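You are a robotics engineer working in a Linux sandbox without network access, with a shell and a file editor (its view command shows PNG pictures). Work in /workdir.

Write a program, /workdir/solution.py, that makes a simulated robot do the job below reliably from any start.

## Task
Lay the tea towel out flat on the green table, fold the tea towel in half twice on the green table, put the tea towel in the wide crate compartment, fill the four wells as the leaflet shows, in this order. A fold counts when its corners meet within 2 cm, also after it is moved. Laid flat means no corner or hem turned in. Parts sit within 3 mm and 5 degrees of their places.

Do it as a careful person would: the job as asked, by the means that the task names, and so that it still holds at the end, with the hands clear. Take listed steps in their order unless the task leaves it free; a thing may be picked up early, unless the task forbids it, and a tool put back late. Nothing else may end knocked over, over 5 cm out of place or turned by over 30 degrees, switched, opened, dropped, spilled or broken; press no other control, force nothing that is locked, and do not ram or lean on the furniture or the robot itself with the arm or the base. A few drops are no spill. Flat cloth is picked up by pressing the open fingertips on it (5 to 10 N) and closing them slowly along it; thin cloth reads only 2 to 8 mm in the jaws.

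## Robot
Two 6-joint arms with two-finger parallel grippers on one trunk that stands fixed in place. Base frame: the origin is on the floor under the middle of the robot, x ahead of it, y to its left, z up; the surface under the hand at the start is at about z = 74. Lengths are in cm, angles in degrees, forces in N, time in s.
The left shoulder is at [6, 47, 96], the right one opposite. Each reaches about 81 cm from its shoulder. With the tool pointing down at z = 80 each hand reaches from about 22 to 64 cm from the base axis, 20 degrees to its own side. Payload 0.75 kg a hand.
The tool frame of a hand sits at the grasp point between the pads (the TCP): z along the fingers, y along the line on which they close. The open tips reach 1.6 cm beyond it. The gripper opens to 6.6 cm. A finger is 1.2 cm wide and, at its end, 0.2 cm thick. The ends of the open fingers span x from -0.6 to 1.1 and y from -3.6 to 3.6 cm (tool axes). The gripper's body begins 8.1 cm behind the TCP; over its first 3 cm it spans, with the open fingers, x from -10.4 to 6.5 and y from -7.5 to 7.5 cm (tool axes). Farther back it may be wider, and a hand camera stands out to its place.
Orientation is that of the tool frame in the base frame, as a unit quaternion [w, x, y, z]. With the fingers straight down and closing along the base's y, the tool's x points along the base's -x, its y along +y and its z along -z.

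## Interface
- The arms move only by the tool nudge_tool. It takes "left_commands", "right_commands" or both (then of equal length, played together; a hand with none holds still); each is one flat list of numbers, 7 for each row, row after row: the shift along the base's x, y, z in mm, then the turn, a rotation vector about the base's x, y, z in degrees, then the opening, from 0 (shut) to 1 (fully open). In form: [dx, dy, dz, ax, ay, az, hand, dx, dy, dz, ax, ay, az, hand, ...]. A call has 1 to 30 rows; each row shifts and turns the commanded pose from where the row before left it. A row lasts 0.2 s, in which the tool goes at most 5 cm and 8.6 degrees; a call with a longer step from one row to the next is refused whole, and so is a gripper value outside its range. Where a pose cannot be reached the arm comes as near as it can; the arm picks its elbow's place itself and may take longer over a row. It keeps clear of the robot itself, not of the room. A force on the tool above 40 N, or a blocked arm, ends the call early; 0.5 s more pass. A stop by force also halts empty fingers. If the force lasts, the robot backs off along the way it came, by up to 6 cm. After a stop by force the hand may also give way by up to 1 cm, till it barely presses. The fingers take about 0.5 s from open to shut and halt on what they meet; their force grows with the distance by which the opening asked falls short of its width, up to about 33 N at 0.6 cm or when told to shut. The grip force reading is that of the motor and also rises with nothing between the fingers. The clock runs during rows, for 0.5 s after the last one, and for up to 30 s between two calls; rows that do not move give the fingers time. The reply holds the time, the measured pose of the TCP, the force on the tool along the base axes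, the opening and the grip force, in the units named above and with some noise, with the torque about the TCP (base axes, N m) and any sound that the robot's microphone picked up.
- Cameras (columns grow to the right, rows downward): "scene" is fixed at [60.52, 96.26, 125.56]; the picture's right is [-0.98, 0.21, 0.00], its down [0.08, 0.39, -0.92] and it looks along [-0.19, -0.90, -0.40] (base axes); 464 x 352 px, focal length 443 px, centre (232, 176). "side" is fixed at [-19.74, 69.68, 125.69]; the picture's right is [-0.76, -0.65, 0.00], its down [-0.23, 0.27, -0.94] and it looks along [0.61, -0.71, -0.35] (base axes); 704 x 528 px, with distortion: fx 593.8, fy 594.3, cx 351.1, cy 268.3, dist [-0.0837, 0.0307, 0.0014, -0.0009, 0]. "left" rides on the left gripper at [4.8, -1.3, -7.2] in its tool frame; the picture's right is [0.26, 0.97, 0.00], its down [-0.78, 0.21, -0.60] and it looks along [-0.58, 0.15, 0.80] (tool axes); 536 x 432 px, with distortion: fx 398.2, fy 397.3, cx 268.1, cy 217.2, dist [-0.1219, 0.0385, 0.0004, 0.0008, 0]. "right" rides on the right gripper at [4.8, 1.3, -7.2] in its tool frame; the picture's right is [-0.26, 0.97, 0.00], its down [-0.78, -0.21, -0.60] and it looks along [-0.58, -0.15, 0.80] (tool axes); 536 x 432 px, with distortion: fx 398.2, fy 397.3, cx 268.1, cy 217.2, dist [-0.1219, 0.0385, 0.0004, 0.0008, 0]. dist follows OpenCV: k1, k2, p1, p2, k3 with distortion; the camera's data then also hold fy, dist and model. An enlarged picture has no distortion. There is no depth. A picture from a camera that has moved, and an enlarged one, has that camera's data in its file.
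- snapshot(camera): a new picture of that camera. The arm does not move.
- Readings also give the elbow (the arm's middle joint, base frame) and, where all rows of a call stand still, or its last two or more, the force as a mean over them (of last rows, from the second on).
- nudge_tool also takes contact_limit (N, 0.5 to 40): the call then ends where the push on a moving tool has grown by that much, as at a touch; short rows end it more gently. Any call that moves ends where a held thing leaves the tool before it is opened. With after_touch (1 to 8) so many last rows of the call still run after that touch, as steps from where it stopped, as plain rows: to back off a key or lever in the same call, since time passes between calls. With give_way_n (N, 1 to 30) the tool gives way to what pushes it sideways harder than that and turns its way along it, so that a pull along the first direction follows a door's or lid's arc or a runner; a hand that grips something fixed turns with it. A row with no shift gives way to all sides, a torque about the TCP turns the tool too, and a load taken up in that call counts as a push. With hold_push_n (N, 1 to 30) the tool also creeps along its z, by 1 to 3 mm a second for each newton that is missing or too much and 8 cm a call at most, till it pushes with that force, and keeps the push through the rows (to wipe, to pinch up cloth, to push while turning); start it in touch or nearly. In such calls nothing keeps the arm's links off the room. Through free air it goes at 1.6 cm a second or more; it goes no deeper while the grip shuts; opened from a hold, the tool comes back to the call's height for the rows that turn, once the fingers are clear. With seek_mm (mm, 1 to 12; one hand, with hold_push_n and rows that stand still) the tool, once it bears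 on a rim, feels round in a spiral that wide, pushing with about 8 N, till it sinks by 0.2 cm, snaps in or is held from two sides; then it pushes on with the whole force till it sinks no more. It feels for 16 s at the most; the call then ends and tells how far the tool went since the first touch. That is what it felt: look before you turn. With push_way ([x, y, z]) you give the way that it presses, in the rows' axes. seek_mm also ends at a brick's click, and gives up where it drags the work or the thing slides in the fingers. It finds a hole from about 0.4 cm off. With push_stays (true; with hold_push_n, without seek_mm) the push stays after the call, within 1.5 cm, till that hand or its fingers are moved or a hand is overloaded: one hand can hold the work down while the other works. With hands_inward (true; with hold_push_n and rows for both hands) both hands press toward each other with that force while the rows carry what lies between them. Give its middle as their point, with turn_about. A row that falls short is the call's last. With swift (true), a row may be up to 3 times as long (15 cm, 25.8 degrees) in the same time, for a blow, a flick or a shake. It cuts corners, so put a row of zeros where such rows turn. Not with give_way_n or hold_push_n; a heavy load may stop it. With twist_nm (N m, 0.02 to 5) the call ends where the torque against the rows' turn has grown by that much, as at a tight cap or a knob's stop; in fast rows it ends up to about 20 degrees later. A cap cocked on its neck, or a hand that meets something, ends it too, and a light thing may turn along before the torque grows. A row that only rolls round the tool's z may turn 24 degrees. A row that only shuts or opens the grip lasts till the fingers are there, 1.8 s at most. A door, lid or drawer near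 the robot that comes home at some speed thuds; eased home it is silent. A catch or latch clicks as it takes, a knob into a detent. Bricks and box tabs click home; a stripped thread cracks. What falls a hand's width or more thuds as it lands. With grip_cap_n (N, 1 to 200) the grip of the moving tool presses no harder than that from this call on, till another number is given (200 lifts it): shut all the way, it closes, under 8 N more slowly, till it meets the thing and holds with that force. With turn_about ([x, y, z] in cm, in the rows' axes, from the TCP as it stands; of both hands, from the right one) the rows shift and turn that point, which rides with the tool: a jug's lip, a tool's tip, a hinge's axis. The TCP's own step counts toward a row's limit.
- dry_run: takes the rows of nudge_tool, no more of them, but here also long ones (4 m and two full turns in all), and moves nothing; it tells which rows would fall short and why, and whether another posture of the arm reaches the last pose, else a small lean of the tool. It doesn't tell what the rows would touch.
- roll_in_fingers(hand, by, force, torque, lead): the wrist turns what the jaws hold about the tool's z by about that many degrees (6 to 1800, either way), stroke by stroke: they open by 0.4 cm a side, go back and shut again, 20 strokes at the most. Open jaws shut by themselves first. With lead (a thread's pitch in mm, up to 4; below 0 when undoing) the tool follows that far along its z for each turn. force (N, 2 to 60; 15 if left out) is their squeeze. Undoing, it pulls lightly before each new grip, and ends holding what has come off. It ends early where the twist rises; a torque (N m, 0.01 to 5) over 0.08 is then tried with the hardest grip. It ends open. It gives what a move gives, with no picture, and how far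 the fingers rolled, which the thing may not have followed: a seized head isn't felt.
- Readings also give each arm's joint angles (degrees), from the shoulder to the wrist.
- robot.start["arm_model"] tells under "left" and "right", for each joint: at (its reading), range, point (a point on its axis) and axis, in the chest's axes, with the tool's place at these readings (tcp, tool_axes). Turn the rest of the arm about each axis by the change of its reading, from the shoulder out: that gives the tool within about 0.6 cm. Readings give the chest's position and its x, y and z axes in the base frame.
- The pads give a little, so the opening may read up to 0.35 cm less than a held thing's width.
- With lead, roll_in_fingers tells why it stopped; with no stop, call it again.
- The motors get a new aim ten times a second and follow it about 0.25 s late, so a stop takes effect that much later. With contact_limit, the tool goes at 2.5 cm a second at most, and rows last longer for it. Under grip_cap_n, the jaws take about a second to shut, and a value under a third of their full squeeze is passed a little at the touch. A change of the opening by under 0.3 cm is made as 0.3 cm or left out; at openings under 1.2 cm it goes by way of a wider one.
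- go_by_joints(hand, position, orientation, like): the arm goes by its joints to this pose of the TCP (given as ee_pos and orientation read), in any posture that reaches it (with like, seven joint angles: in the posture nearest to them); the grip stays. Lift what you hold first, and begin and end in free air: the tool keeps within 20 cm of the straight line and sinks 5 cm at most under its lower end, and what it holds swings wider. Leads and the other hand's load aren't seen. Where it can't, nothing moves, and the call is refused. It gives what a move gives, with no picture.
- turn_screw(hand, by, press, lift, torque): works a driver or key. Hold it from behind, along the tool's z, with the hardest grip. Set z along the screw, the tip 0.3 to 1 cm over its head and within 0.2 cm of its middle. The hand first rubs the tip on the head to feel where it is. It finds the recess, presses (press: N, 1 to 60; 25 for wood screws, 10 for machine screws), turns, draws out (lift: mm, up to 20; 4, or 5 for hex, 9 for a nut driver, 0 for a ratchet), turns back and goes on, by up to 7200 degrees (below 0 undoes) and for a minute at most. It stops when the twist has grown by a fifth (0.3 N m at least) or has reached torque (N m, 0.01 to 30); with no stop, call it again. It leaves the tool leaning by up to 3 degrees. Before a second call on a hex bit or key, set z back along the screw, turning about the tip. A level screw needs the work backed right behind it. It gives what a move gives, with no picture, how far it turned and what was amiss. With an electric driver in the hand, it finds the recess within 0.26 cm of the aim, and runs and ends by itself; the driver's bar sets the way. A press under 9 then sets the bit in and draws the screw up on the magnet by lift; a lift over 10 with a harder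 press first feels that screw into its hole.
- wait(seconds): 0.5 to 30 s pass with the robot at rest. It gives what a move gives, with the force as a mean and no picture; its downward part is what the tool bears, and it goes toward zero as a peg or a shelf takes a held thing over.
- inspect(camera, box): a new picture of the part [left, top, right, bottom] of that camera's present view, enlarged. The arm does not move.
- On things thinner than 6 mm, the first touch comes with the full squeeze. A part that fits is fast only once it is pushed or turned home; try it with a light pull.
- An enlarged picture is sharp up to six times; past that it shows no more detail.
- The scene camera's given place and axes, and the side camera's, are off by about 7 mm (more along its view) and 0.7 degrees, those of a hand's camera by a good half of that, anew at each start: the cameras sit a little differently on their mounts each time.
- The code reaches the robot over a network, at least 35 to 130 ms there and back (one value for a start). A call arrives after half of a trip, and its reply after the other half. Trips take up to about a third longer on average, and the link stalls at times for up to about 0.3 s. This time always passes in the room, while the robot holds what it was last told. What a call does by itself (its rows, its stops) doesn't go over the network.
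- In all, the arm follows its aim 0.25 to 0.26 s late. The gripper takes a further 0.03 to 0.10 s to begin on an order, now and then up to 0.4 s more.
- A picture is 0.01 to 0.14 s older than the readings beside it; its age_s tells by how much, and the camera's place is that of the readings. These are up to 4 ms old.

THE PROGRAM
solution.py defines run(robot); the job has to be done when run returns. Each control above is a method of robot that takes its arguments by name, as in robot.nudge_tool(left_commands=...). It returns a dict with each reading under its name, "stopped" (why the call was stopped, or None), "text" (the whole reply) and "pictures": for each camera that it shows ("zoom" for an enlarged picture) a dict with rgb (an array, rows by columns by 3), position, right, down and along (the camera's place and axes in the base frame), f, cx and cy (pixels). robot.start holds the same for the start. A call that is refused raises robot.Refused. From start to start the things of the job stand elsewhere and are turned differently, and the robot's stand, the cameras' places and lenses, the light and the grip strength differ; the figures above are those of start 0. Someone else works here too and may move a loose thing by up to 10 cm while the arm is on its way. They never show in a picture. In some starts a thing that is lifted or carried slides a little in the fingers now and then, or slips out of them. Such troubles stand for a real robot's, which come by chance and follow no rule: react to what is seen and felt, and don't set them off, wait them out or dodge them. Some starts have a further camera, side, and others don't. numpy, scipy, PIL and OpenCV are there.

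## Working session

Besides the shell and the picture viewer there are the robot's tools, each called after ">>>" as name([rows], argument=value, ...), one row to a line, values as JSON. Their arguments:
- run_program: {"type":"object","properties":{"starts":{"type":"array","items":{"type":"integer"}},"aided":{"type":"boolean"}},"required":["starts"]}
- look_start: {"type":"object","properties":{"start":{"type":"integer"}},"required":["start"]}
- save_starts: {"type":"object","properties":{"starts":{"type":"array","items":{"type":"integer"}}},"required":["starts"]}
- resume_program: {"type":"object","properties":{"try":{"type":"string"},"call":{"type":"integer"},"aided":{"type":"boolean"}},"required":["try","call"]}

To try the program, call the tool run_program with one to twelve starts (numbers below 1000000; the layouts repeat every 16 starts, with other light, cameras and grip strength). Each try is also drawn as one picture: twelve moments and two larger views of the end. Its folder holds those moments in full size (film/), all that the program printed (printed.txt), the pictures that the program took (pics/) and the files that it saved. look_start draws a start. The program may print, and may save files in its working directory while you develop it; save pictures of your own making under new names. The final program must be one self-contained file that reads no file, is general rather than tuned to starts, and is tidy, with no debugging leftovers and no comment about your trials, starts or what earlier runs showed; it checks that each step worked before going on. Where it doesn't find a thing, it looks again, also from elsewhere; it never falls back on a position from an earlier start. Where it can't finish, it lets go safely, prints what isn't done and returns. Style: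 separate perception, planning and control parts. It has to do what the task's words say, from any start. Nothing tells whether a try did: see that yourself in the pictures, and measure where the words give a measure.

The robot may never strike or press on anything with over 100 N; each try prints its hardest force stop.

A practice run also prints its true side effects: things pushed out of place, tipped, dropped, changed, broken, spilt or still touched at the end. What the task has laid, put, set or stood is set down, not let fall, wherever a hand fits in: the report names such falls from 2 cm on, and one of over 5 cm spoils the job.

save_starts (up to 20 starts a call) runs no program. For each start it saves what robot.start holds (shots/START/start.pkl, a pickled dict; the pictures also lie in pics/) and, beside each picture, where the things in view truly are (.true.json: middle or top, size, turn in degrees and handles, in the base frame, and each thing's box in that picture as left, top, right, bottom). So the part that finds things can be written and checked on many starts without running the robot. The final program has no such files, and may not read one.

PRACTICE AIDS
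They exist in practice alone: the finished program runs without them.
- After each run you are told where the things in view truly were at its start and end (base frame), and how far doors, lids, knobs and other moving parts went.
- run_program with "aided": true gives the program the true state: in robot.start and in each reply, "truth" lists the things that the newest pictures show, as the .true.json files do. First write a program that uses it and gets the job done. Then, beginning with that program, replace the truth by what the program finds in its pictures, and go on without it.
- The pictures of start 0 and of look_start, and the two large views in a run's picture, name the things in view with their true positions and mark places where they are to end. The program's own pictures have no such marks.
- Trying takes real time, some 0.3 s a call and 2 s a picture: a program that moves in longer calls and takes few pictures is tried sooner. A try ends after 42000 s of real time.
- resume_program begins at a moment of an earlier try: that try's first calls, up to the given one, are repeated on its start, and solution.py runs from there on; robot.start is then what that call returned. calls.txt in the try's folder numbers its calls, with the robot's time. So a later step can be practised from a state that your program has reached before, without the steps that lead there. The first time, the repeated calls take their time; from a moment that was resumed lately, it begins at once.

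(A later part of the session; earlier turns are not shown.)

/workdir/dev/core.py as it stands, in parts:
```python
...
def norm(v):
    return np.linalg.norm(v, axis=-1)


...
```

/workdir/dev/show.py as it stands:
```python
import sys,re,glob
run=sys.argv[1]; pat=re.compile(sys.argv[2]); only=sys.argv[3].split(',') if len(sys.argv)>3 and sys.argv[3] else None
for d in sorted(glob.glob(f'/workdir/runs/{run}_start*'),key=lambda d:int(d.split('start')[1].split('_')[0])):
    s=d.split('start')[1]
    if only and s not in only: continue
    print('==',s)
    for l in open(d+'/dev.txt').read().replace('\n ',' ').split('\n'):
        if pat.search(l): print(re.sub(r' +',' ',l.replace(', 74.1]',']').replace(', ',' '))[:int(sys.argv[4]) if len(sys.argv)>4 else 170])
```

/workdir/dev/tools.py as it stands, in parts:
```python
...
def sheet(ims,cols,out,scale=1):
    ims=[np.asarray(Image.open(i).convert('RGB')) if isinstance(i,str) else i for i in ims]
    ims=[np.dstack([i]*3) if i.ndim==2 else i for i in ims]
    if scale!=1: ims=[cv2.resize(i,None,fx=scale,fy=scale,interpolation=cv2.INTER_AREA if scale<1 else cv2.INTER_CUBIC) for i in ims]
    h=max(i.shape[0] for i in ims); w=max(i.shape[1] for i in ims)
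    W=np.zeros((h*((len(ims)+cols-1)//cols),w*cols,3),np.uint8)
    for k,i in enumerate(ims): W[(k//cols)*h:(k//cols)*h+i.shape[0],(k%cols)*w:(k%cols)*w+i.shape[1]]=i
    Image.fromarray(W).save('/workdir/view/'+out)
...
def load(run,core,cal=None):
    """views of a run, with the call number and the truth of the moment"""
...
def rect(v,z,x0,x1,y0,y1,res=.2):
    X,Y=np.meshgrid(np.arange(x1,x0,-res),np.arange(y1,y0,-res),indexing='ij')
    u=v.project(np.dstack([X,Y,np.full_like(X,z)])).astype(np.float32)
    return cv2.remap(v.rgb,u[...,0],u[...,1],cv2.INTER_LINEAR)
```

>>> run_program(starts=[3,5,19,21,35,37,51,53,67,69,83,85], aided=true)

```text
start 3: the program ran to its end; ended at 215 s after 136 calls; force stops 0; side effects: none; picture: runs/014_start3/film.png
truly, at the start (base frame, cm): tea towel middle [43.0, 4.9, 75.8], its own corners [[34.0, 12.2, 74.1], [42.1, 11.3, 74.1], [55.5, 14.3, 74.1], [46.7, -12.0, 74.1]], 29% lying open; green table top [55.0, -4.0, 74.0], turned 90.0 degrees; wide crate compartment top [42.0, -30.5, 74.5], turned -90.0 degrees; candle tin middle [43.8, 35.1, 76.8], turned 0.0 degrees; wax melt bar middle [58.6, 25.3, 77.7], turned -157.0 degrees; blue matchbox middle [29.1, 26.2, 76.8], turned 148.0 degrees; small oil bottle middle [48.1, 42.6, 77.8], turned -111.0 degrees; gift crate middle [42.0, -34.0, 75.8], turned -90.0 degrees
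truly, at the end (base frame, cm): tea towel middle [41.3, -2.1, 74.6], its own corners [[34.0, -12.5, 74.4], [35.0, -11.3, 74.6], [32.9, -11.9, 74.1], [36.0, -15.0, 74.1]], 28% lying open; green table top [55.0, -4.0, 74.0], turned 90.0 degrees; wide crate compartment top [42.0, -30.5, 74.5], turned -90.0 degrees; candle tin middle [38.2, 48.7, 76.8], turned 21.0 degrees; wax melt bar middle [59.8, 49.8, 77.7], turned -176.0 degrees; blue matchbox middle [66.6, 41.7, 76.8], turned 175.0 degrees; small oil bottle middle [48.1, 42.6, 77.8], turned -111.0 degrees; gift crate middle [42.0, -34.0, 75.8], turned -90.0 degrees; leaflet middle [74.0, -25.0, 87.3], turned -84.0 degrees
^^^^^^^^^^^^^^^^^^^^^^^^^^^^^^^^^^^^^^^^^^^^^^^^^^^
  File "solution.py", line 814, in end_pinch
    if not opts: raise Failure('no end pinch %s'%e)
                 ^^^^^^^^^^^^^^^^^^^^^^^^^^^^^^^^^^
<run_path>.Failure: no end pinch [ 42.08 -15.  ]

start 5: the program ran to its end; ended at 137 s after 81 calls; force stops 0; side effects: none; picture: runs/014_start5/film.png
truly, at the start (base frame, cm): tea towel middle [46.6, 11.8, 75.9], its own corners [[38.0, 18.8, 74.1], [46.6, 19.0, 74.1], [59.8, 20.1, 76.7], [50.5, -5.8, 74.1]], 28% lying open; green table top [54.9, -4.0, 74.0], turned 90.0 degrees; wide crate compartment top [42.0, -30.5, 74.5], turned -90.0 degrees; candle tin middle [59.0, 48.4, 76.8], turned -82.0 degrees; wax melt bar middle [28.0, 35.3, 77.7], turned -161.0 degrees; blue matchbox middle [40.6, 21.9, 76.8], turned -156.0 degrees; small oil bottle middle [34.4, 40.6, 77.8], turned -174.0 degrees
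truly, at the end (base frame, cm): tea towel middle [38.7, 6.8, 74.3], its own corners [[30.5, -16.3, 74.1], [33.1, -14.2, 74.2], [31.9, 28.2, 75.3], [30.8, 28.5, 75.0]], 54% lying open; green table top [54.9, -4.0, 74.0], turned 90.0 degrees; wide crate compartment top [42.0, -30.5, 74.5], turned -90.0 degrees; candle tin middle [59.0, 48.4, 76.8], turned -82.0 degrees; wax melt bar middle [48.1, 50.3, 77.7], turned -177.0 degrees; blue matchbox middle [66.0, 38.3, 76.8], turned 171.0 degrees; small oil bottle middle [36.0, 50.2, 77.8], turned -155.0 degrees; gift crate middle [42.0, -34.0, 75.8], turned -90.0 degrees
~~~~~~~~^^^^^^^^^^^^^^^^^^^^^^^^^^^^^^^^^^^^^^^^^^^
  File "solution.py", line 814, in end_pinch
    if not opts: raise Failure('no end pinch %s'%e)
                 ^^^^^^^^^^^^^^^^^^^^^^^^^^^^^^^^^^
<run_path>.Failure: no end pinch [ 39.4  -15.17]

start 19: the program ran to its end; ended at 185 s after 100 calls; force stops 0; side effects: none; picture: runs/014_start19/film.png
truly, at the start (base frame, cm): tea towel middle [43.0, 4.9, 75.8], its own corners [[34.0, 12.1, 74.1], [42.1, 11.3, 74.1], [55.5, 14.3, 74.1], [46.7, -12.0, 74.1]], 29% lying open; green table top [54.9, -4.0, 74.0], turned 90.0 degrees; wide crate compartment top [42.0, -30.5, 74.5], turned -90.0 degrees; candle tin middle [43.8, 35.1, 76.8], turned 0.0 degrees; wax melt bar middle [58.6, 25.2, 77.7], turned -157.0 degrees; blue matchbox middle [29.1, 26.2, 76.8], turned 148.0 degrees; small oil bottle middle [48.1, 42.6, 77.8], turned -111.0 degrees; gift crate middle [42.0, -34.0, 75.8], turned -90.0 degrees
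truly, at the end (base frame, cm): tea towel middle [36.8, 6.6, 74.2], its own corners [[26.3, -15.1, 74.1], [28.0, -13.2, 74.3], [31.6, 29.6, 75.1], [32.6, 29.3, 75.0]], 51% lying open; green table top [54.9, -4.0, 74.0], turned 90.0 degrees; wide crate compartment top [42.0, -30.5, 74.5], turned -90.0 degrees; candle tin middle [38.1, 48.7, 76.8], turned 21.0 degrees; wax melt bar middle [59.8, 49.8, 77.7], turned -177.0 degrees; blue matchbox middle [66.5, 41.9, 76.8], turned 175.0 degrees; small oil bottle middle [48.1, 42.6, 77.8], turned -111.0 degrees; gift crate middle [42.0, -34.0, 75.8], turned -90.0 degrees
~~~~~~~~^^^^^^^^^^^^^^^^^^^^^^^^^^^^^^^^^^^^^^^^^^^
  File "solution.py", line 814, in end_pinch
    if not opts: raise Failure('no end pinch %s'%e)
                 ^^^^^^^^^^^^^^^^^^^^^^^^^^^^^^^^^^
<run_path>.Failure: no end pinch [ 34.7  -15.01]

start 21: the program ran to its end; ended at 135 s after 81 calls; force stops 0; side effects: none; picture: runs/014_start21/film.png
truly, at the start (base frame, cm): tea towel middle [46.6, 11.8, 75.9], its own corners [[38.0, 18.8, 74.1], [46.6, 19.0, 74.1], [59.8, 20.1, 76.7], [50.5, -5.8, 74.1]], 28% lying open; green table top [54.9, -4.0, 74.0], turned 90.0 degrees; wide crate compartment top [42.0, -30.5, 74.5], turned -90.0 degrees; candle tin middle [59.0, 48.4, 76.8], turned -82.0 degrees; wax melt bar middle [28.0, 35.3, 77.7], turned -161.0 degrees; blue matchbox middle [40.6, 21.9, 76.8], turned -156.0 degrees; small oil bottle middle [34.4, 40.6, 77.8], turned -174.0 degrees; gift crate middle [42.0, -34.0, 75.8], turned -90.0 degrees
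truly, at the end (base frame, cm): tea towel middle [35.6, 5.1, 74.2], its own corners [[27.8, -17.6, 74.1], [28.6, -16.7, 74.6], [28.3, 27.1, 75.6], [28.9, 27.3, 75.1]], 50% lying open; green table top [54.9, -4.0, 74.0], turned 90.0 degrees; wide crate compartment top [42.0, -30.5, 74.5], turned -90.0 degrees; candle tin middle [59.0, 48.4, 76.8], turned -82.0 degrees; wax melt bar middle [48.2, 50.4, 77.7], turned -175.0 degrees; blue matchbox middle [66.0, 38.4, 76.8], turned 171.0 degrees; small oil bottle middle [36.2, 50.3, 77.8], turned -156.0 degrees; gift crate middle [42.0, -34.0, 75.8], turned -90.0 degrees
~~~~~~~~^^^^^^^^^^^^^^^^^^^^^^^^^^^^^^^^^^^^^^^^^^^
  File "solution.py", line 814, in end_pinch
    if not opts: raise Failure('no end pinch %s'%e)
                 ^^^^^^^^^^^^^^^^^^^^^^^^^^^^^^^^^^
<run_path>.Failure: no end pinch [ 35.8  -17.22]

start 35: the program ran to its end; ended at 232 s after 152 calls; force stops 0; side effects: none; picture: runs/014_start35/film.png
truly, at the start (base frame, cm): tea towel middle [43.0, 4.9, 75.8], its own corners [[34.0, 12.1, 74.1], [42.1, 11.3, 74.1], [55.5, 14.3, 74.1], [46.7, -12.0, 74.1]], 29% lying open; green table top [54.9, -4.0, 74.0], turned 90.0 degrees; wide crate compartment top [42.0, -30.5, 74.5], turned -90.0 degrees; candle tin middle [43.8, 35.1, 76.8], turned 0.0 degrees; wax melt bar middle [58.6, 25.2, 77.7], turned -157.0 degrees; blue matchbox middle [29.1, 26.2, 76.8], turned 148.0 degrees; small oil bottle middle [48.1, 42.6, 77.8], turned -111.0 degrees; gift crate middle [42.0, -34.0, 75.8], turned -90.0 degrees
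truly, at the end (base frame, cm): tea towel middle [34.6, -22.9, 76.2], its own corners [[25.6, -24.0, 74.4], [32.8, -9.6, 74.6], [34.0, -25.3, 76.5], [49.2, -37.6, 74.6]], 37% lying open; green table top [54.9, -4.0, 74.0], turned 90.0 degrees; wide crate compartment top [42.0, -30.5, 74.5], turned -90.0 degrees; candle tin middle [38.0, 48.9, 76.8], turned 21.0 degrees; wax melt bar middle [60.1, 49.6, 77.7], turned -176.0 degrees; blue matchbox middle [66.5, 42.0, 76.8], turned 175.0 degrees; small oil bottle middle [48.1, 42.6, 77.8], turned -111.0 degrees; gift crate middle [42.0, -34.0, 75.8], turned -90.0 degrees; leaflet middle [74.0, -25.1, 87.3], turned -84.0 degrees

start 37: the program ran to its end; ended at 265 s after 154 calls; force stops 0; side effects: none; picture: runs/014_start37/film.png
truly, at the start (base frame, cm): tea towel middle [46.5, 11.8, 75.9], its own corners [[38.0, 18.8, 74.1], [46.6, 19.0, 74.1], [59.7, 20.2, 76.7], [50.5, -5.7, 74.1]], 28% lying open; green table top [55.0, -4.0, 74.0], turned 90.0 degrees; wide crate compartment top [42.0, -30.5, 74.5], turned -90.0 degrees; candle tin middle [59.0, 48.4, 76.8], turned -82.0 degrees; wax melt bar middle [28.0, 35.3, 77.7], turned -161.0 degrees; blue matchbox middle [40.5, 21.9, 76.8], turned -156.0 degrees; small oil bottle middle [34.4, 40.6, 77.8], turned -174.0 degrees
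truly, at the end (base frame, cm): tea towel middle [38.1, -32.4, 76.5], its own corners [[47.6, -37.5, 74.8], [49.2, -37.5, 74.8], [32.2, -34.4, 75.7], [51.0, -36.7, 75.1]], 21% lying open; green table top [55.0, -4.0, 74.0], turned 90.0 degrees; wide crate compartment top [42.0, -30.5, 74.5], turned -90.0 degrees; candle tin middle [59.0, 48.4, 76.8], turned -82.0 degrees; wax melt bar middle [48.1, 50.4, 77.7], turned -174.0 degrees; blue matchbox middle [66.1, 38.4, 76.8], turned 174.0 degrees; small oil bottle middle [36.0, 50.1, 77.8], turned -154.0 degrees; gift crate middle [42.0, -34.0, 75.8], turned -90.0 degrees; leaflet middle [73.3, -38.4, 87.3], turned -97.0 degrees

start 51: the program ran to its end; ended at 189 s after 125 calls; force stops 0; side effects: none; picture: runs/014_start51/film.png
truly, at the start (base frame, cm): tea towel middle [43.0, 4.9, 75.8], its own corners [[34.0, 12.1, 74.1], [42.1, 11.3, 74.1], [55.5, 14.3, 74.1], [46.7, -12.0, 74.1]], 29% lying open; green table top [54.9, -4.0, 74.0], turned 90.0 degrees; wide crate compartment top [42.0, -30.5, 74.5], turned -90.0 degrees; candle tin middle [43.8, 35.1, 76.8], turned 0.0 degrees; wax melt bar middle [58.6, 25.2, 77.7], turned -157.0 degrees; blue matchbox middle [29.1, 26.2, 76.8], turned 148.0 degrees; small oil bottle middle [48.1, 42.6, 77.8], turned -111.0 degrees; gift crate middle [42.0, -34.0, 75.8], turned -90.0 degrees
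truly, at the end (base frame, cm): tea towel middle [37.7, 6.8, 74.2], its own corners [[27.7, -14.9, 74.1], [28.7, -14.9, 74.3], [33.4, 29.4, 74.3], [33.0, 29.7, 75.1]], 51% lying open; green table top [54.9, -4.0, 74.0], turned 90.0 degrees; wide crate compartment top [42.0, -30.5, 74.5], turned -90.0 degrees; candle tin middle [37.9, 48.3, 76.8], turned 17.0 degrees; wax melt bar middle [58.5, 24.5, 77.7], turned -158.0 degrees; blue matchbox middle [66.5, 41.9, 76.8], turned 174.0 degrees; small oil bottle middle [48.1, 42.6, 77.8], turned -111.0 degrees; gift crate middle [42.0, -34.0, 75.8], turned -90.0 degrees
~~~~~~~~^^^^^^^^^^^^^^^^^^^^^^^^^^^^^^^^^^^^^^^^^^^
  File "solution.py", line 814, in end_pinch
    if not opts: raise Failure('no end pinch %s'%e)
                 ^^^^^^^^^^^^^^^^^^^^^^^^^^^^^^^^^^
<run_path>.Failure: no end pinch [ 33.67 -15.51]

start 53: the program ran to its end; ended at 187 s after 123 calls; force stops 0; side effects: none; picture: runs/014_start53/film.png
truly, at the start (base frame, cm): tea towel middle [46.6, 11.8, 75.9], its own corners [[38.0, 18.8, 74.1], [46.6, 19.0, 74.1], [59.8, 20.1, 76.7], [50.5, -5.8, 74.1]], 28% lying open; green table top [54.9, -4.0, 74.0], turned 90.0 degrees; wide crate compartment top [42.0, -30.5, 74.5], turned -90.0 degrees; candle tin middle [59.0, 48.4, 76.8], turned -82.0 degrees; wax melt bar middle [28.0, 35.3, 77.7], turned -161.0 degrees; blue matchbox middle [40.6, 21.9, 76.8], turned -156.0 degrees; small oil bottle middle [34.4, 40.6, 77.8], turned -174.0 degrees
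truly, at the end (base frame, cm): tea towel middle [39.4, -4.0, 75.7], its own corners [[36.4, -10.6, 74.9], [35.3, -11.5, 75.5], [32.9, -12.1, 74.1], [36.4, -16.9, 74.1]], 22% lying open; green table top [54.9, -4.0, 74.0], turned 90.0 degrees; wide crate compartment top [42.0, -30.5, 74.5], turned -90.0 degrees; candle tin middle [59.0, 48.4, 76.8], turned -82.0 degrees; wax melt bar middle [48.0, 50.3, 77.7], turned -176.0 degrees; blue matchbox middle [66.0, 38.3, 76.8], turned 173.0 degrees; small oil bottle middle [36.2, 50.2, 77.8], turned -152.0 degrees; gift crate middle [42.0, -34.0, 75.8], turned -90.0 degrees
^^^^^^^^^^^^^^^^^^^^^^^^^^^^^^^^^^^^^^^^^^^^^^^^^^^
  File "solution.py", line 814, in end_pinch
    if not opts: raise Failure('no end pinch %s'%e)
                 ^^^^^^^^^^^^^^^^^^^^^^^^^^^^^^^^^^
<run_path>.Failure: no end pinch [ 40.75 -16.9 ]

start 67: the program ran to its end; ended at 236 s after 129 calls; force stops 0; side effects: none; picture: runs/014_start67/film.png
truly, at the start (base frame, cm): tea towel middle [43.0, 4.9, 75.8], its own corners [[34.0, 12.1, 74.1], [42.1, 11.3, 74.1], [55.5, 14.3, 74.1], [46.7, -12.0, 74.1]], 29% lying open; green table top [54.9, -4.0, 74.0], turned 90.0 degrees; wide crate compartment top [42.0, -30.5, 74.5], turned -90.0 degrees; candle tin middle [43.8, 35.1, 76.8], turned 0.0 degrees; wax melt bar middle [58.6, 25.2, 77.7], turned -157.0 degrees; blue matchbox middle [29.1, 26.2, 76.8], turned 148.0 degrees; small oil bottle middle [48.1, 42.6, 77.8], turned -111.0 degrees
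truly, at the end (base frame, cm): tea towel middle [40.3, -2.0, 74.7], its own corners [[35.8, -11.7, 74.5], [33.8, -10.6, 75.0], [32.7, -11.8, 74.7], [34.7, -14.8, 74.1]], 27% lying open; green table top [54.9, -4.0, 74.0], turned 90.0 degrees; wide crate compartment top [42.0, -30.5, 74.5], turned -90.0 degrees; candle tin middle [38.5, 48.8, 76.8], turned 21.0 degrees; wax melt bar middle [60.0, 50.1, 77.7], turned -175.0 degrees; blue matchbox middle [66.4, 41.9, 76.8], turned 175.0 degrees; small oil bottle middle [48.1, 42.6, 77.8], turned -111.0 degrees; gift crate middle [42.0, -34.0, 75.8], turned -90.0 degrees; leaflet middle [74.0, -25.1, 87.3], turned -84.0 degrees
^^^^^^^^^^^^^^^^^^^^^^^^^^^^^^^^^^^^^^^^^^^^^^^^^^^
  File "solution.py", line 814, in end_pinch
    if not opts: raise Failure('no end pinch %s'%e)
                 ^^^^^^^^^^^^^^^^^^^^^^^^^^^^^^^^^^
<run_path>.Failure: no end pinch [ 41.85 -14.8 ]

start 69: the program ran to its end; ended at 227 s after 149 calls; force stops 0; side effects: none; picture: runs/014_start69/film.png
truly, at the start (base frame, cm): tea towel middle [46.6, 11.8, 75.9], its own corners [[38.0, 18.8, 74.1], [46.6, 19.0, 74.1], [59.8, 20.1, 76.7], [50.5, -5.8, 74.1]], 28% lying open; green table top [54.9, -4.0, 74.0], turned 90.0 degrees; wide crate compartment top [42.0, -30.5, 74.5], turned -90.0 degrees; candle tin middle [59.0, 48.4, 76.8], turned -82.0 degrees; wax melt bar middle [28.0, 35.3, 77.7], turned -161.0 degrees; blue matchbox middle [40.6, 21.9, 76.8], turned -156.0 degrees; small oil bottle middle [34.4, 40.6, 77.8], turned -174.0 degrees; gift crate middle [42.0, -34.0, 75.8], turned -90.0 degrees
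truly, at the end (base frame, cm): tea towel middle [39.7, -31.4, 75.8], its own corners [[46.4, -33.4, 74.6], [49.4, -38.4, 75.9], [34.2, -36.9, 74.6], [44.2, -31.2, 74.8]], 24% lying open; green table top [54.9, -4.0, 74.0], turned 90.0 degrees; wide crate compartment top [42.0, -30.5, 74.5], turned -90.0 degrees; candle tin middle [59.0, 48.4, 76.8], turned -82.0 degrees; wax melt bar middle [48.1, 50.3, 77.7], turned -175.0 degrees; blue matchbox middle [65.7, 38.4, 76.8], turned 172.0 degrees; small oil bottle middle [36.0, 50.1, 77.8], turned -155.0 degrees; gift crate middle [42.0, -34.0, 75.8], turned -90.0 degrees; leaflet middle [73.3, -38.4, 87.3], turned -97.0 degrees

start 83: the program ran to its end; ended at 168 s after 100 calls; force stops 0; side effects: none; picture: runs/014_start83/film.png
truly, at the start (base frame, cm): tea towel middle [43.0, 4.9, 75.8], its own corners [[34.0, 12.2, 74.1], [42.1, 11.3, 74.1], [55.5, 14.3, 74.1], [46.7, -12.0, 74.1]], 29% lying open; green table top [55.0, -4.0, 74.0], turned 90.0 degrees; wide crate compartment top [42.0, -30.5, 74.5], turned -90.0 degrees; candle tin middle [43.8, 35.1, 76.8], turned 0.0 degrees; wax melt bar middle [58.6, 25.3, 77.7], turned -157.0 degrees; blue matchbox middle [29.1, 26.2, 76.8], turned 148.0 degrees; small oil bottle middle [48.1, 42.6, 77.8], turned -111.0 degrees; gift crate middle [42.0, -34.0, 75.8], turned -90.0 degrees
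truly, at the end (base frame, cm): tea towel middle [35.8, 5.6, 74.3], its own corners [[24.7, -16.2, 74.1], [27.1, -14.6, 75.6], [31.6, 28.1, 75.1], [31.2, 28.4, 75.0]], 52% lying open; green table top [55.0, -4.0, 74.0], turned 90.0 degrees; wide crate compartment top [42.0, -30.5, 74.5], turned -90.0 degrees; candle tin middle [37.8, 48.8, 76.8], turned 17.0 degrees; wax melt bar middle [59.8, 49.7, 77.7], turned -177.0 degrees; blue matchbox middle [66.6, 41.6, 76.8], turned 175.0 degrees; small oil bottle middle [48.1, 42.6, 77.8], turned -111.0 degrees; gift crate middle [42.0, -34.0, 75.8], turned -90.0 degrees
~~~~~~~~^^^^^^^^^^^^^^^^^^^^^^^^^^^^^^^^^^^^^^^^^^^
  File "solution.py", line 814, in end_pinch
    if not opts: raise Failure('no end pinch %s'%e)
                 ^^^^^^^^^^^^^^^^^^^^^^^^^^^^^^^^^^
<run_path>.Failure: no end pinch [ 33.44 -16.35]

start 85: the program ran to its end; ended at 164 s after 92 calls; force stops 0; side effects: none; picture: runs/014_start85/film.png
truly, at the start (base frame, cm): tea towel middle [46.6, 11.8, 75.9], its own corners [[38.0, 18.8, 74.1], [46.6, 19.0, 74.1], [59.8, 20.1, 76.7], [50.5, -5.8, 74.1]], 28% lying open; green table top [54.9, -4.0, 74.0], turned 90.0 degrees; wide crate compartment top [42.0, -30.5, 74.5], turned -90.0 degrees; candle tin middle [59.0, 48.4, 76.8], turned -82.0 degrees; wax melt bar middle [28.0, 35.3, 77.7], turned -161.0 degrees; blue matchbox middle [40.6, 21.9, 76.8], turned -156.0 degrees; small oil bottle middle [34.4, 40.6, 77.8], turned -174.0 degrees; gift crate middle [42.0, -34.0, 75.8], turned -90.0 degrees
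truly, at the end (base frame, cm): tea towel middle [33.8, 7.0, 74.3], its own corners [[24.1, -15.2, 74.1], [26.7, -14.3, 74.3], [28.1, 29.5, 75.6], [28.4, 29.6, 75.2]], 52% lying open; green table top [54.9, -4.0, 74.0], turned 90.0 degrees; wide crate compartment top [42.0, -30.5, 74.5], turned -90.0 degrees; candle tin middle [59.0, 48.4, 76.8], turned -82.0 degrees; wax melt bar middle [48.2, 50.5, 77.7], turned -176.0 degrees; blue matchbox middle [65.9, 38.5, 76.8], turned 172.0 degrees; small oil bottle middle [36.2, 50.2, 77.8], turned -155.0 degrees; gift crate middle [42.0, -34.0, 75.8], turned -90.0 degrees
~~~~~~~~^^^^^^^^^^^^^^^^^^^^^^^^^^^^^^^^^^^^^^^^^^^
  File "solution.py", line 814, in end_pinch
    if not opts: raise Failure('no end pinch %s'%e)
                 ^^^^^^^^^^^^^^^^^^^^^^^^^^^^^^^^^^
<run_path>.Failure: no end pinch [ 32.98 -15.24]
```

```bash
cd /workdir/dev; python3 show.py 014 'variant|lay[23] |hung |flipped |held1|FOLD1 open|GAP1' '' 135 | sed 's/^\[[0-9]* [0-9]*s [0-9]*r\] //'
```

```text
== 3
variant {'swing': 0 'sweep': 1.0 'drop': 0.8 'side': 7.6}
lay2 open 0.98 top 75.2 [[59.0 -13.3] [28.6 -11.6] [27.0 31.3 75.2] [57.4 31.8]]
lay3 open 1.0 top 76.2 [[59.0 -13.7] [28.6 -12.1] [28.4 30.6 76.2] [58.1 31.4]]
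hung open 0.15 top 107.7 [[29.9 -14.0 77.6] [27.3 -10.7 105.0] [28.5 29.8 107.7] [29.8 31.0 77.3]]
flipped open 0.66 top 86.7 [[32.8 -13.9 74.2] [51.2 -10.9 84.0] [52.3 29.5 86.7] [32.7 31.1 75.0]]
held1 open 0.5 top 77.8 [[32.4 -14.0 74.2] [34.9 -11.8 75.1] [36.2 28.4 77.8] [33.1 31.0 75.0]]
FOLD1 open 0.5 top 75.6 [[32.4 -14.0] [33.6 -12.8 74.3] [32.2 30.9 75.4] [33.2 30.9 75.0]]
GAP1 [-1. 0.] [1.2 1.2]
== 5
variant {'swing': 0 'sweep': 1.0 'drop': 1.8 'side': 7.6}
lay2 open 0.99 top 75.1 [[57.8 -13.9] [27.0 -11.6] [27.8 32.6] [58.5 31.0]]
hung open 0.18 top 106.4 [[29.3 -15.3 78.7] [27.3 -10.9 104.8] [27.0 29.9 106.1] [25.7 29.1 76.5]]
flipped open 0.73 top 85.3 [[32.3 -15.4] [51.0 -10.7 83.7] [50.7 30.0 85.0] [29.7 28.9 75.0]]
held1 open 0.53 top 77.5 [[30.5 -16.3] [33.5 -13.5 75.9] [32.5 26.6 77.2] [30.8 28.5 75.0]]
FOLD1 open 0.54 top 75.6 [[30.5 -16.3] [33.1 -14.2 74.2] [31.9 28.2 75.3] [30.8 28.5 75.0]]
GAP1 [ 1.1 -0.3] [2.6 2.1]
== 19
variant {'swing': 45 'sweep': 0.0 'drop': 1.8 'side': 7.6}
lay2 open 0.99 top 75.5 [[58.3 -14.3] [27.4 -11.9] [28.1 30.7] [58.7 30.7]]
lay3 open 0.98 top 75.7 [[58.9 -14.4] [28.2 -11.8] [28.1 30.8 74.5] [58.1 30.7]]
hung open 0.1 top 106.6 [[25.3 -14.5 75.9] [27.2 -11.6 105.0] [27.3 32.2 106.6] [25.5 30.6 76.4]]
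flipped open 0.7 top 85.6 [[29.3 -14.1] [50.4 -11.8 84.0] [50.7 31.7 85.5] [31.0 30.6 75.0]]
held1 open 0.51 top 78.1 [[26.2 -15.3] [30.5 -13.6 76.5] [34.7 29.8 78.1] [32.6 29.3 75.0]]
FOLD1 open 0.51 top 75.7 [[26.3 -15.1] [28.0 -13.2 74.3] [31.6 29.6 75.1] [32.6 29.3 75.0]]
GAP1 [-1. 0.3] [1.7 1.9]
== 21
variant {'swing': 45 'sweep': 1.0 'drop': 0.8 'side': 7.6}
lay2 open 0.99 top 75.4 [[57.8 -14.0] [27.3 -11.0] [28.4 33.0] [58.8 30.3]]
hung open 0.11 top 106.0 [[26.4 -16.4 78.0] [26.4 -13.2 106.0] [26.4 31.4 104.4] [24.3 28.5 74.9]]
flipped open 0.71 top 84.8 [[30.7 -16.1] [49.7 -12.8 84.8] [49.8 31.4 83.4] [27.7 28.3 75.2]]
held1 open 0.5 top 76.7 [[27.8 -17.8] [31.0 -16.9 76.5] [31.0 27.3 75.0] [29.5 26.8 75.2]]
FOLD1 open 0.5 top 75.7 [[27.8 -17.6] [28.6 -16.7 74.6] [28.3 27.1 75.6] [28.9 27.3 75.1]]
GAP1 [-0.6 -0.2] [0.8 0.9]
== 35
variant {'swing': 0 'sweep': 1.0 'drop': 0.8 'side': 5.5}
lay2 open 0.98 top 75.4 [[57.4 -15.4] [27.1 -12.2] [28.2 30.5] [58.9 29.9]]
lay3 open 0.98 top 75.4 [[59.0 -13.3] [28.6 -11.6] [27.7 31.4] [57.9 31.9]]
hung open 0.18 top 106.9 [[37.4 -12.8 79.5] [27.0 -10.5 105.3] [27.9 29.7 104.8] [25.2 29.1 77.0]]
flipped open 0.6 top 85.8 [[43.1 -8.3] [50.7 -10.7 84.3] [51.6 29.3 83.8] [31.9 29.1 75.0]]
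held1 open 0.51 top 78.2 [[47.3 -6.2] [47.8 -3.2 75.3] [32.3 27.4 75.0] [25.9 28.4 75.0]]
FOLD1 open 0.52 top 78.1 [[45.6 -7.7] [46.5 -5.1 74.4] [29.9 27.5 74.2] [26.2 28.4 75.0]]
GAP1 [ 3.7 -0.9] [0.9 2.6]
== 37
variant {'swing': 0 'sweep': 0.0 'drop': 1.8 'side': 5.5}
lay2 open 0.57 top 77.2 [[44.8 -6.3] [24.0 16.7] [27.1 25.9] [55.9 23.8]]
lay3 open 0.96 top 75.9 [[59.7 -12.9] [29.3 -12.6] [27.1 28.7 75.4] [56.8 32.5]]
hung open 0.12 top 107.0 [[27.5 -13.7 76.8] [26.9 -10.6 104.9] [28.5 30.0 107.0] [27.6 31.5 75.9]]
flipped open 0.71 top 85.7 [[31.4 -13.5] [50.6 -10.2 83.7] [52.4 30.1 85.7] [29.7 32.0 74.4]]
held1 open 0.51 top 78.6 [[31.8 -13.5] [33.4 -10.6 76.0] [32.8 30.8 78.6] [29.6 32.0 74.3]]
FOLD1 open 0.51 top 75.8 [[31.8 -13.1] [31.7 -10.0 74.3] [31.5 33.2 75.4] [29.6 32.1 74.5]]
GAP1 [1.9 1.1] [-0.1 3.1]
== 51
variant {'swing': 45 'sweep': 1.0 'drop': 1.8 'side': 5.5}
lay2 open 0.92 top 77.5 [[58.6 -13.2] [27.5 -11.8] [27.2 32.3] [55.5 23.3 75.7]]
lay3 open 0.93 top 76.4 [[58.5 -13.5] [28.0 -11.8] [27.4 31.1] [50.0 28.6]]
hung open 0.1 top 106.9 [[26.9 -13.8 75.6] [27.2 -13.1 106.9] [28.0 31.4 104.7] [26.2 31.0 76.7]]
flipped open 0.69 top 85.9 [[30.2 -13.9] [50.4 -13.5 85.9] [51.5 30.8 83.6] [31.5 30.8 75.1]]
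held1 open 0.51 top 78.4 [[27.7 -14.9] [31.6 -14.7 78.4] [35.7 29.5 76.2] [33.0 29.9 75.1]]
FOLD1 open 0.51 top 75.7 [[27.7 -14.9] [28.7 -14.9 74.3] [33.4 29.4 74.3] [33.0 29.7 75.1]]
GAP1 [ 0.4 -0.3] [1. 0.]
== 53
variant {'swing': 45 'sweep': 1.0 'drop': 0.8 'side': 5.5}
lay2 open 0.99 top 75.1 [[56.8 -13.7] [26.4 -11.0] [27.8 33.2 74.6] [58.7 31.5]]
hung open 0.08 top 106.0 [[27.2 -15.5 76.5] [27.1 -12.9 104.7] [26.7 31.8 105.7] [24.7 29.6 75.0]]
flipped open 0.75 top 84.8 [[30.8 -15.0] [50.3 -12.7 83.4] [50.1 31.9 84.6] [26.9 28.5]]
held1 open 0.49 top 76.5 [[30.8 -15.2] [32.9 -14.6 75.0] [29.7 28.4 76.2] [28.1 28.6]]
FOLD1 open 0.49 top 75.9 [[30.7 -15.1] [32.5 -14.3 74.5] [28.0 28.4 75.3] [28.1 28.6]]
GAP1 [-0.1 -0.2] [1.8 0.8]
== 67
variant {'swing': 0 'sweep': 0.0 'drop': 0.8 'side': 7.6}
lay2 open 0.98 top 75.4 [[59.0 -14.4] [28.6 -12.0] [28.5 30.4] [59.3 30.7]]
lay3 open 0.99 top 75.3 [[58.7 -13.3] [28.3 -11.9] [27.7 31.6] [58.2 31.8]]
hung open 0.18 top 106.6 [[30.3 -13.9 77.5] [27.0 -10.5 105.5] [28.0 29.8 105.4] [29.9 30.6 76.6]]
flipped open 0.69 top 85.6 [[32.3 -14.2] [51.0 -10.9 84.5] [51.7 29.4 84.3] [31.6 30.6 75.1]]
held1 open 0.5 top 76.6 [[31.5 -14.6] [34.1 -12.1 75.4] [34.6 28.0 75.4] [31.2 29.8 75.1]]
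FOLD1 open 0.51 top 76.0 [[31.6 -14.6] [32.9 -13.2 74.3] [31.9 29.6 74.5] [30.7 29.9 75.1]]
GAP1 [ 1.2 -0.3] [1.3 1.4]
== 69
variant {'swing': 0 'sweep': 1.0 'drop': 1.8 'side': 7.6}
lay2 open 0.99 top 75.1 [[57.5 -13.7] [26.8 -11.1] [28.2 33.2 74.2] [58.8 31.4]]
hung open 0.17 top 105.8 [[32.9 -14.8 77.3] [26.9 -11.3 104.0] [27.0 29.9 104.8] [25.9 29.2 75.2]]
flipped open 0.71 top 84.6 [[32.7 -15.3] [50.5 -11.1 82.9] [50.6 29.9 83.7] [29.9 28.5]]
held1 open 0.49 top 77.1 [[32.6 -15.5] [34.3 -13.5 75.2] [32.3 26.3 76.1] [29.9 28.4]]
FOLD1 open 0.52 top 75.8 [[32.6 -15.5] [34.0 -13.7 74.5] [32.1 27.4 74.8] [29.9 28.4]]
GAP1 [ 2.2 -1. ] [1.4 1.8]
== 83
variant {'swing': 45 'sweep': 1.0 'drop': 1.8 'side': 7.6}
lay2 open 0.98 top 75.3 [[57.3 -16.6] [27.1 -12.9] [29.0 30.3 75.3] [59.3 28.7]]
lay3 open 0.99 top 75.7 [[57.8 -14.1] [27.6 -12.4 74.9] [27.0 31.2 75.7] [57.5 31.1]]
hung open 0.09 top 106.2 [[26.4 -14.8 75.8] [26.9 -12.2 105.9] [27.8 31.1 106.2] [26.3 30.0 75.1]]
flipped open 0.72 top 85.1 [[28.5 -14.8] [50.5 -12.5 85.1] [51.3 30.4 85.0] [29.2 29.7 75.0]]
held1 open 0.52 top 77.6 [[24.7 -16.2] [29.3 -15.0 77.5] [33.7 27.7 77.6] [31.1 28.4 75.0]]
FOLD1 open 0.52 top 75.6 [[24.7 -16.2] [27.1 -14.6 75.6] [31.6 28.1 75.1] [31.2 28.4 75.0]]
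GAP1 [ 0.4 -0.3] [2.4 1.6]
== 85
variant {'swing': 45 'sweep': 0.0 'drop': 0.8 'side': 7.6}
lay2 open 0.99 top 75.1 [[57.6 -14.3] [27.0 -11.2] [28.9 33.2 74.7] [59.8 30.7]]
hung open 0.08 top 105.8 [[28.0 -14.3 74.3] [25.5 -11.8 103.6] [26.5 31.5 105.5] [25.0 30.3 74.3]]
flipped open 0.78 top 84.7 [[26.6 -14.3] [48.9 -11.5 82.7] [49.9 31.6 84.4] [26.9 30.4 75.2]]
held1 open 0.52 top 76.1 [[24.1 -15.3] [27.0 -14.4 74.2] [29.6 29.5 76.0] [28.4 29.5 75.2]]
FOLD1 open 0.52 top 75.7 [[24.1 -15.2] [26.7 -14.3 74.3] [28.1 29.5 75.6] [28.4 29.6 75.2]]
GAP1 [-0.3 -0.1] [2.6 0.9]
```

```bash
cd /workdir/dev; cat > an2.py <<'E'
import sys,re,glob,numpy as np
from tools import *
def states(d):
    out=[]
    for l in open(d+'/dev.txt'):
        m=re.match(r'\[(\d+) (\d+)s \d+r\] (.*?) open (\S+) top (\S+) (\[\[.*\]\])',l)
        if m: out.append((m[3],np.array(eval(m[6])),int(m[1]),float(m[4]),float(m[5])))
    return out
def runs(run): return sorted(glob.glob(f'/workdir/runs/{run}_start*'),key=lambda d:int(d.split('start')[1].split('_')[0]))
def skew(C,held=None):
    u=C[2]+C[3]-C[0]-C[1]; v=C[0]+C[3]-C[1]-C[2]
    return -np.degrees(np.arcsin(u@v/np.linalg.norm(u)/np.linalg.norm(v)))
if __name__=='__main__':
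  for d in runs(sys.argv[1]):
    print(d.split('start')[1],' | '.join('%s %.1f (%s)'%(t,skew(C),' '.join('%.1f'%x for x in np.linalg.norm(C-np.roll(C,-1,0),axis=1))) for t,C,*_ in states(d) if re.match(sys.argv[2],t)))
E
python3 an2.py 014 'hang$|lay|hung$'; python3 show.py 014 ' hang open' 3,5,21,69,85 130
```

```text
3 hang 5.4 (29.4 44.5 25.1 42.0) | hang 5.0 (28.0 39.9 30.4 44.6) | lay2 3.2 (30.4 42.9 30.4 45.1) | hang 3.9 (28.3 40.4 29.0 44.7) | lay3 1.5 (30.4 42.8 29.8 45.1) | hung 3.6 (27.7 40.6 30.5 45.0)
5 hang 6.3 (30.0 44.5 25.3 42.2) | hang 5.4 (25.9 41.2 29.5 44.7) | lay2 2.7 (30.9 44.2 30.7 44.9) | hung 4.8 (26.5 40.8 29.6 44.6)
19 hang 2.5 (30.4 41.1 25.5 42.0) | hang 4.0 (27.6 40.0 29.3 44.7) | lay2 1.5 (31.0 42.6 30.6 45.0) | hang 3.9 (28.6 39.6 29.1 44.8) | lay3 3.1 (30.8 42.6 30.0 45.1) | hung 5.7 (29.3 43.8 30.3 45.1)
21 hang 6.0 (30.1 44.5 25.9 42.2) | hang 6.7 (25.8 40.4 29.5 44.6) | lay2 4.0 (30.6 44.0 30.5 44.3) | hung 3.0 (28.2 44.6 29.7 45.1)
35 hang 0.9 (30.2 41.1 25.2 43.0) | hang 4.5 (26.0 39.9 29.5 44.8) | lay2 1.9 (30.5 42.7 30.7 45.3) | hang 3.0 (28.5 40.4 28.2 44.9) | lay3 2.4 (30.4 43.0 30.2 45.2) | hung 2.1 (27.9 40.2 27.9 43.7)
37 hang 5.7 (29.7 44.8 24.7 42.0) | hang 14.6 (30.9 38.1 27.2 31.8) | lay2 7.0 (31.0 9.7 28.9 32.1) | hang 3.3 (29.4 41.2 25.9 42.3) | lay3 0.1 (30.4 41.4 30.0 45.5) | hung 2.4 (28.3 40.7 31.1 45.2)
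51 hang 3.5 (30.0 44.4 25.4 42.8) | hang 5.5 (27.6 40.0 30.2 44.6) | lay2 12.3 (31.1 44.1 29.7 36.7) | hang 5.0 (28.5 39.1 28.3 43.5) | lay3 10.6 (30.5 42.9 22.7 42.9) | hung 0.4 (31.3 44.6 28.1 44.8)
53 hang 4.2 (30.2 43.6 24.7 42.3) | hang 6.2 (25.7 41.5 30.4 44.8) | lay2 2.0 (30.5 44.2 31.0 45.2) | hung 4.3 (28.3 44.7 30.8 45.2)
67 hang 1.9 (29.4 41.1 25.0 42.0) | hang 4.1 (27.5 40.1 29.4 44.4) | lay2 1.8 (30.5 42.4 30.8 45.1) | hang 1.8 (28.1 40.2 28.3 44.9) | lay3 1.8 (30.4 43.5 30.5 45.1) | hung 1.9 (28.4 40.3 28.9 44.5)
69 hang 6.0 (30.2 44.6 25.0 42.3) | hang 6.7 (26.2 41.2 29.7 44.1) | lay2 2.4 (30.8 44.3 30.7 45.1) | hung 3.8 (27.6 41.2 29.6 44.6)
83 hang 2.3 (30.0 43.7 25.2 43.3) | hang 5.7 (25.1 39.7 29.8 44.6) | lay2 2.5 (30.4 43.3 30.4 45.3) | hang 3.2 (27.6 39.8 29.5 45.0) | lay3 2.3 (30.3 43.6 30.5 45.2) | hung 3.2 (30.2 43.3 31.2 44.8)
85 hang 6.2 (29.4 45.1 24.1 41.9) | hang 6.7 (26.1 41.5 30.8 45.0) | lay2 2.6 (30.8 44.4 31.0 45.1) | hung 4.8 (29.5 43.4 31.3 44.7)
== 3
[39 70s 401r] hang open 0.12 top 121.3 [[24.9 -18.0 76.8] [25.3 11.4 77.0] [29.3 10.7 121.3] [29.2 -14.2 118.4]]
[51 94s 563r] hang open 0.16 top 107.0 [[64.4 -14.7 76.5] [62.2 -10.8 104.1] [62.2 29.0 107.0] [62.3 29.9 76.6]]
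[67 125s 708r] hang open 0.17 top 106.4 [[63.4 -14.3 76.4] [62.1 -11.2 104.5] [62.3 29.2 106.4] [64.3 30.4 77.5]]
== 5
[29 59s 307r] hang open 0.12 top 121.8 [[28.0 -17.2 75.8] [29.6 12.7 77.3] [28.7 10.8 121.8] [29.2 -14.2 117.9]]
[41 84s 513r] hang open 0.13 top 107.2 [[64.0 -13.6 77.1] [62.3 -10.8 102.8] [61.2 30.1 107.2] [61.3 31.0 77.7]]
== 21
[29 60s 297r] hang open 0.12 top 121.5 [[27.3 -18.1 76.2] [29.2 11.9 77.0] [29.1 11.1 121.5] [29.2 -14.6 118.2]]
[41 84s 505r] hang open 0.13 top 107.1 [[64.2 -14.1 78.5] [61.7 -9.6 103.8] [61.4 30.7 107.1] [61.6 30.4 77.6]]
== 69
[29 63s 358r] hang open 0.12 top 121.6 [[28.6 -18.2 76.0] [29.4 12.0 77.0] [28.9 10.3 121.6] [29.1 -14.5 118.1]]
[50 98s 623r] hang open 0.15 top 107.0 [[64.8 -13.4 76.4] [62.8 -10.5 102.4] [61.4 30.4 107.0] [67.4 30.6 77.9]]
== 85
[29 69s 431r] hang open 0.13 top 121.4 [[23.4 -19.0 76.9] [26.7 10.2 76.4] [29.4 9.7 121.4] [29.2 -14.2 118.1]]
[52 114s 735r] hang open 0.14 top 106.2 [[65.6 -14.2 77.4] [62.1 -9.7 102.9] [62.1 31.7 106.2] [62.1 30.6 75.4]]
```

```bash
cd /workdir/dev; python3 show.py 014 'TRY|gripped[23]|hung2|flipped2|held2|FOLD2 open|GAP[23]|hang3|held3|MOVED' 3,35,37,53,67,69 135 | sed 's/^\[\([0-9]*\) [0-9]*s [0-9]*r\] /\1 /' | awk '$1=="==" || $1>75'
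```

```text
== 3
81 TRY 0 {'left': (0.18 4.8 0 1.0) 'right': (0.26 4.8 0 1.0)}
112 TRY 0 {'right': (0.48 4.9 0 1.0)}
114 gripped2 open 0.48 top 78.5 [[35.0 -14.4 74.7] [35.7 -13.2 75.7] [32.2 29.9 75.5] [33.3 29.9 75.0]]
117 hung2 open 0.06 top 121.3 [[33.2 -19.8 115.5] [33.1 -18.6 116.7] [33.4 -14.5 76.4] [35.1 -17.0 76.5]]
120 flipped2 open 0.33 top 92.9 [[34.1 9.6 86.1] [33.8 10.4 87.7] [32.9 -11.9] [36.0 -14.9]]
128 held2 open 0.28 top 78.0 [[34.8 -12.6 74.4] [35.7 -11.4 74.6] [32.9 -11.9] [36.0 -15.0]]
132 FOLD2 open 0.28 top 77.8 [[34.0 -12.5 74.4] [35.0 -11.3 74.6] [32.9 -11.9] [36.0 -15.0]]
132 GAP2 [[-0.48 0.18] [ 0.52 1.38] [-1.58 0.78] [ 1.52 -2.32]] 4.38
136 Traceback (most recent call last): File "solution.py" line 718 in run main(tap) ~~~~^^^^^ File "solution.py" line 847 
== 35
106 TRY 0 {'right': (0.36 4.9 9 1.0)}
108 gripped2 open 0.5 top 80.0 [[45.7 -5.4] [45.9 -2.7 76.4] [30.3 27.0 74.2] [26.6 28.0 75.0]]
111 hung2 open 0.1 top 121.8 [[34.7 -17.6 107.8] [32.9 -14.4 117.9] [37.8 -15.1 81.5] [35.5 -17.4 79.3]]
114 flipped2 open 0.21 top 92.9 [[36.2 11.7 78.6] [33.7 14.2 89.1] [37.4 -4.5] [37.6 -10.1]]
122 held2 open 0.18 top 81.1 [[36.5 6.4 77.0] [38.1 -2.6 76.3] [37.1 -4.6] [37.4 -10.3]]
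126 FOLD2 open 0.19 top 81.2 [[36.3 6.1 76.6] [37.7 -3.5 76.6] [37.1 -5.2] [37.4 -10.9]]
126 GAP2 [[-0.83 9.47] [ 0.58 -0.12] [-0.02 -1.83] [ 0.27 -7.53]] 17.04
136 TRY 0 {'right': (0.28 6.1 0 1.0)}
138 gripped3 open 0.18 top 81.2 [[36.7 5.9 76.4] [37.4 -4.2 76.6] [37.2 -5.5] [40.5 -10.1]]
142 hang3 open 0.27 top 100.4 [[24.8 -22.2 74.9] [33.2 -9.5 74.6] [25.9 -30.5 79.7] [29.4 -34.4 95.4]]
145 held3 open 0.35 top 80.7 [[25.6 -24.0 74.6] [32.8 -9.6 74.6] [34.1 -25.5 76.7] [49.2 -34.5 74.6]]
148 MOVED open 0.37 top 80.7 [[25.6 -24.0 74.4] [32.8 -9.6 74.6] [34.0 -25.3 76.5] [49.2 -37.6 74.6]]
148 GAP3 [[ -9.8 0.12] [ -2.6 14.53] [ -1.4 -1.18] [ 13.8 -13.48]] 32.45
== 37
77 TRY 0 {'left': (0.12 4.8 0 0.0) 'right': (0.2 4.8 0 0.0)}
108 TRY 0 {'right': (0.29 4.9 0 0.0)}
110 gripped2 open 0.49 top 79.3 [[32.6 -13.0 76.4] [31.9 -11.2 78.0] [31.3 31.6 75.4] [29.3 30.6 74.5]]
113 hung2 open 0.08 top 121.8 [[33.1 -17.9 118.0] [32.4 -16.5 119.9] [31.9 -15.7 76.8] [33.3 -19.3 76.5]]
116 flipped2 open 0.3 top 93.4 [[33.3 11.1 89.0] [32.5 11.7 91.0] [31.8 -9.5] [32.7 -12.9]]
124 held2 open 0.26 top 78.9 [[33.3 -10.2 76.2] [32.7 -8.3 77.8] [31.8 -9.5] [32.7 -12.9]]
128 FOLD2 open 0.26 top 78.1 [[33.9 -11.3 74.4] [33.1 -10.0 75.4] [31.8 -9.5] [32.7 -13.0]]
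128 GAP2 [[ 1.02 -0.35] [ 0.23 0.95] [-1.07 1.45] [-0.17 -2.05]] 3.61
138 TRY 0 {'right': (0.23 6.1 0 0.0)}
140 gripped3 open 0.25 top 78.7 [[33.1 -11.6 76.0] [33.0 -12.0 77.5] [31.8 -11.2] [34.5 -13.9 76.7]]
144 hang3 open 0.09 top 100.0 [[28.3 -37.0 97.0] [27.6 -37.3 98.8] [31.0 -32.9 76.4] [27.6 -36.1 100.0]]
147 held3 open 0.21 top 80.2 [[47.8 -37.6 74.8] [48.9 -37.4 76.4] [32.2 -34.4 75.7] [50.6 -36.1 75.8]]
150 MOVED open 0.21 top 80.2 [[47.6 -37.5 74.8] [49.2 -37.5 74.8] [32.2 -34.4 75.7] [51.0 -36.7 75.1]]
150 GAP3 [[ 2.6 -0.97] [ 4.2 -0.97] [-12.8 2.13] [ 6. -0.17]] 18.94
== 53
99 TRY 0 {'right': (0.32 4.9 0 1.0)}
101 gripped2 open 0.46 top 79.3 [[31.7 -15.8] [33.8 -13.5 77.6] [28.1 27.6 75.2] [28.2 27.8]]
104 hung2 open 0.06 top 121.8 [[37.0 -21.2 115.0] [34.3 -17.8 119.7] [33.9 -15.5 78.2] [33.4 -17.3 76.2]]
107 flipped2 open 0.28 top 92.7 [[36.0 7.2 85.0] [34.2 10.6 90.3] [32.7 -11.3] [35.8 -16.3]]
115 held2 open 0.21 top 81.2 [[36.6 -10.7 74.9] [35.3 -11.5 76.5] [33.0 -12.1] [36.5 -16.9]]
119 FOLD2 open 0.22 top 80.7 [[36.4 -10.6 74.9] [35.3 -11.5 75.5] [32.9 -12.1] [36.4 -16.9]]
119 GAP2 [[ 1.15 2.18] [ 0.05 1.28] [-2.35 0.68] [ 1.15 -4.12]] 6.3
123 Traceback (most recent call last): File "solution.py" line 718 in run main(tap) ~~~~^^^^^ File "solution.py" line 847 
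== 67
105 TRY 0 {'right': (0.41 4.9 0 0.0)}
107 gripped2 open 0.5 top 78.2 [[33.2 -16.7 74.7] [33.6 -15.3 76.4] [32.0 28.0 74.4] [31.2 28.3 75.1]]
110 hung2 open 0.06 top 121.5 [[33.5 -20.2 115.9] [32.9 -18.9 117.0] [34.0 -15.4 76.7] [35.0 -16.4 76.4]]
113 flipped2 open 0.32 top 93.1 [[34.7 9.1 86.1] [33.7 10.1 87.6] [32.9 -11.8 75.1] [34.7 -14.8]]
121 held2 open 0.27 top 78.0 [[36.5 -11.6 74.6] [34.4 -10.9 75.1] [32.7 -11.8 74.7] [34.7 -14.8]]
125 FOLD2 open 0.27 top 78.0 [[35.8 -11.7 74.5] [33.8 -10.6 75.0] [32.7 -11.8 74.7] [34.7 -14.8]]
125 GAP2 [[ 1.55 0.52] [-0.45 1.62] [-1.55 0.42] [ 0.45 -2.58]] 4.3
129 Traceback (most recent call last): File "solution.py" line 718 in run main(tap) ~~~~^^^^^ File "solution.py" line 847 
== 69
103 TRY 0 {'right': (0.25 4.9 0 1.0)}
105 gripped2 open 0.49 top 79.5 [[33.3 -16.2] [35.1 -13.3 77.6] [32.5 26.7 74.9] [30.1 27.4]]
108 hung2 open 0.07 top 122.0 [[37.9 -16.5 112.4] [32.9 -18.7 118.4] [34.7 -11.9 76.6] [31.5 -11.8 76.1]]
111 flipped2 open 0.34 top 93.4 [[36.4 7.9 83.0] [32.8 10.1 88.6] [32.9 -11.6] [30.7 -11.7]]
119 held2 open 0.29 top 79.3 [[35.0 -7.7 74.9] [32.6 -8.5 77.1] [33.0 -11.6] [30.7 -11.7]]
123 FOLD2 open 0.29 top 77.4 [[35.0 -7.8 74.7] [32.0 -8.5 76.0] [33.0 -11.6] [30.7 -11.7]]
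123 GAP2 [[ 2.33 2.1 ] [-0.67 1.4 ] [ 0.33 -1.7 ] [-1.97 -1.8 ]] 5.81
133 TRY 0 {'right': (0.43 6.1 0 1.0)}
135 gripped3 open 0.27 top 79.9 [[34.9 -7.0 75.6] [32.3 -8.5 77.3] [33.2 -9.6] [32.8 -10.7]]
139 hang3 open 0.1 top 101.7 [[27.8 -33.6 91.9] [29.8 -35.4 98.7] [30.4 -38.7 80.5] [26.7 -30.7 91.5]]
142 held3 open 0.23 top 79.3 [[46.5 -33.4 74.6] [49.7 -37.9 76.4] [34.2 -36.9 74.6] [44.2 -31.2 74.8]]
145 MOVED open 0.24 top 78.3 [[46.4 -33.4 74.6] [49.4 -38.4 75.9] [34.2 -36.9 74.6] [44.2 -31.2 74.8]]
145 GAP3 [[ 2.85 1.57] [ 5.85 -3.43] [-9.35 -1.93] [ 0.65 3.77]] 15.27
```

```bash
cd /workdir/dev; python3 - <<'E'
from an2 import *
import core
ims=[]
for s in (5,69,21,53,3,67):
    d=f'014_start{s}'; arms,V=load(d,core,pickle.load(open(f'/workdir/runs/012_start{s}/cal.pkl','rb')))
    n=[x for x in states('/workdir/runs/'+d) if x[0]=='FOLD1'][0][2]
    vs=[v for v in V if v.n<n][-2:]
    im=np.hstack([rect(vs[0],74.2,22,52,9,36,.1),rect(vs[1],74.2,22,52,-20,9,.1)]).copy(); cv2.putText(im,str(s),(5,25),0,.8,(255,255,0),2); ims.append(im)
sheet(ims,3,'a.png')
E
```

```text
(no output)
```

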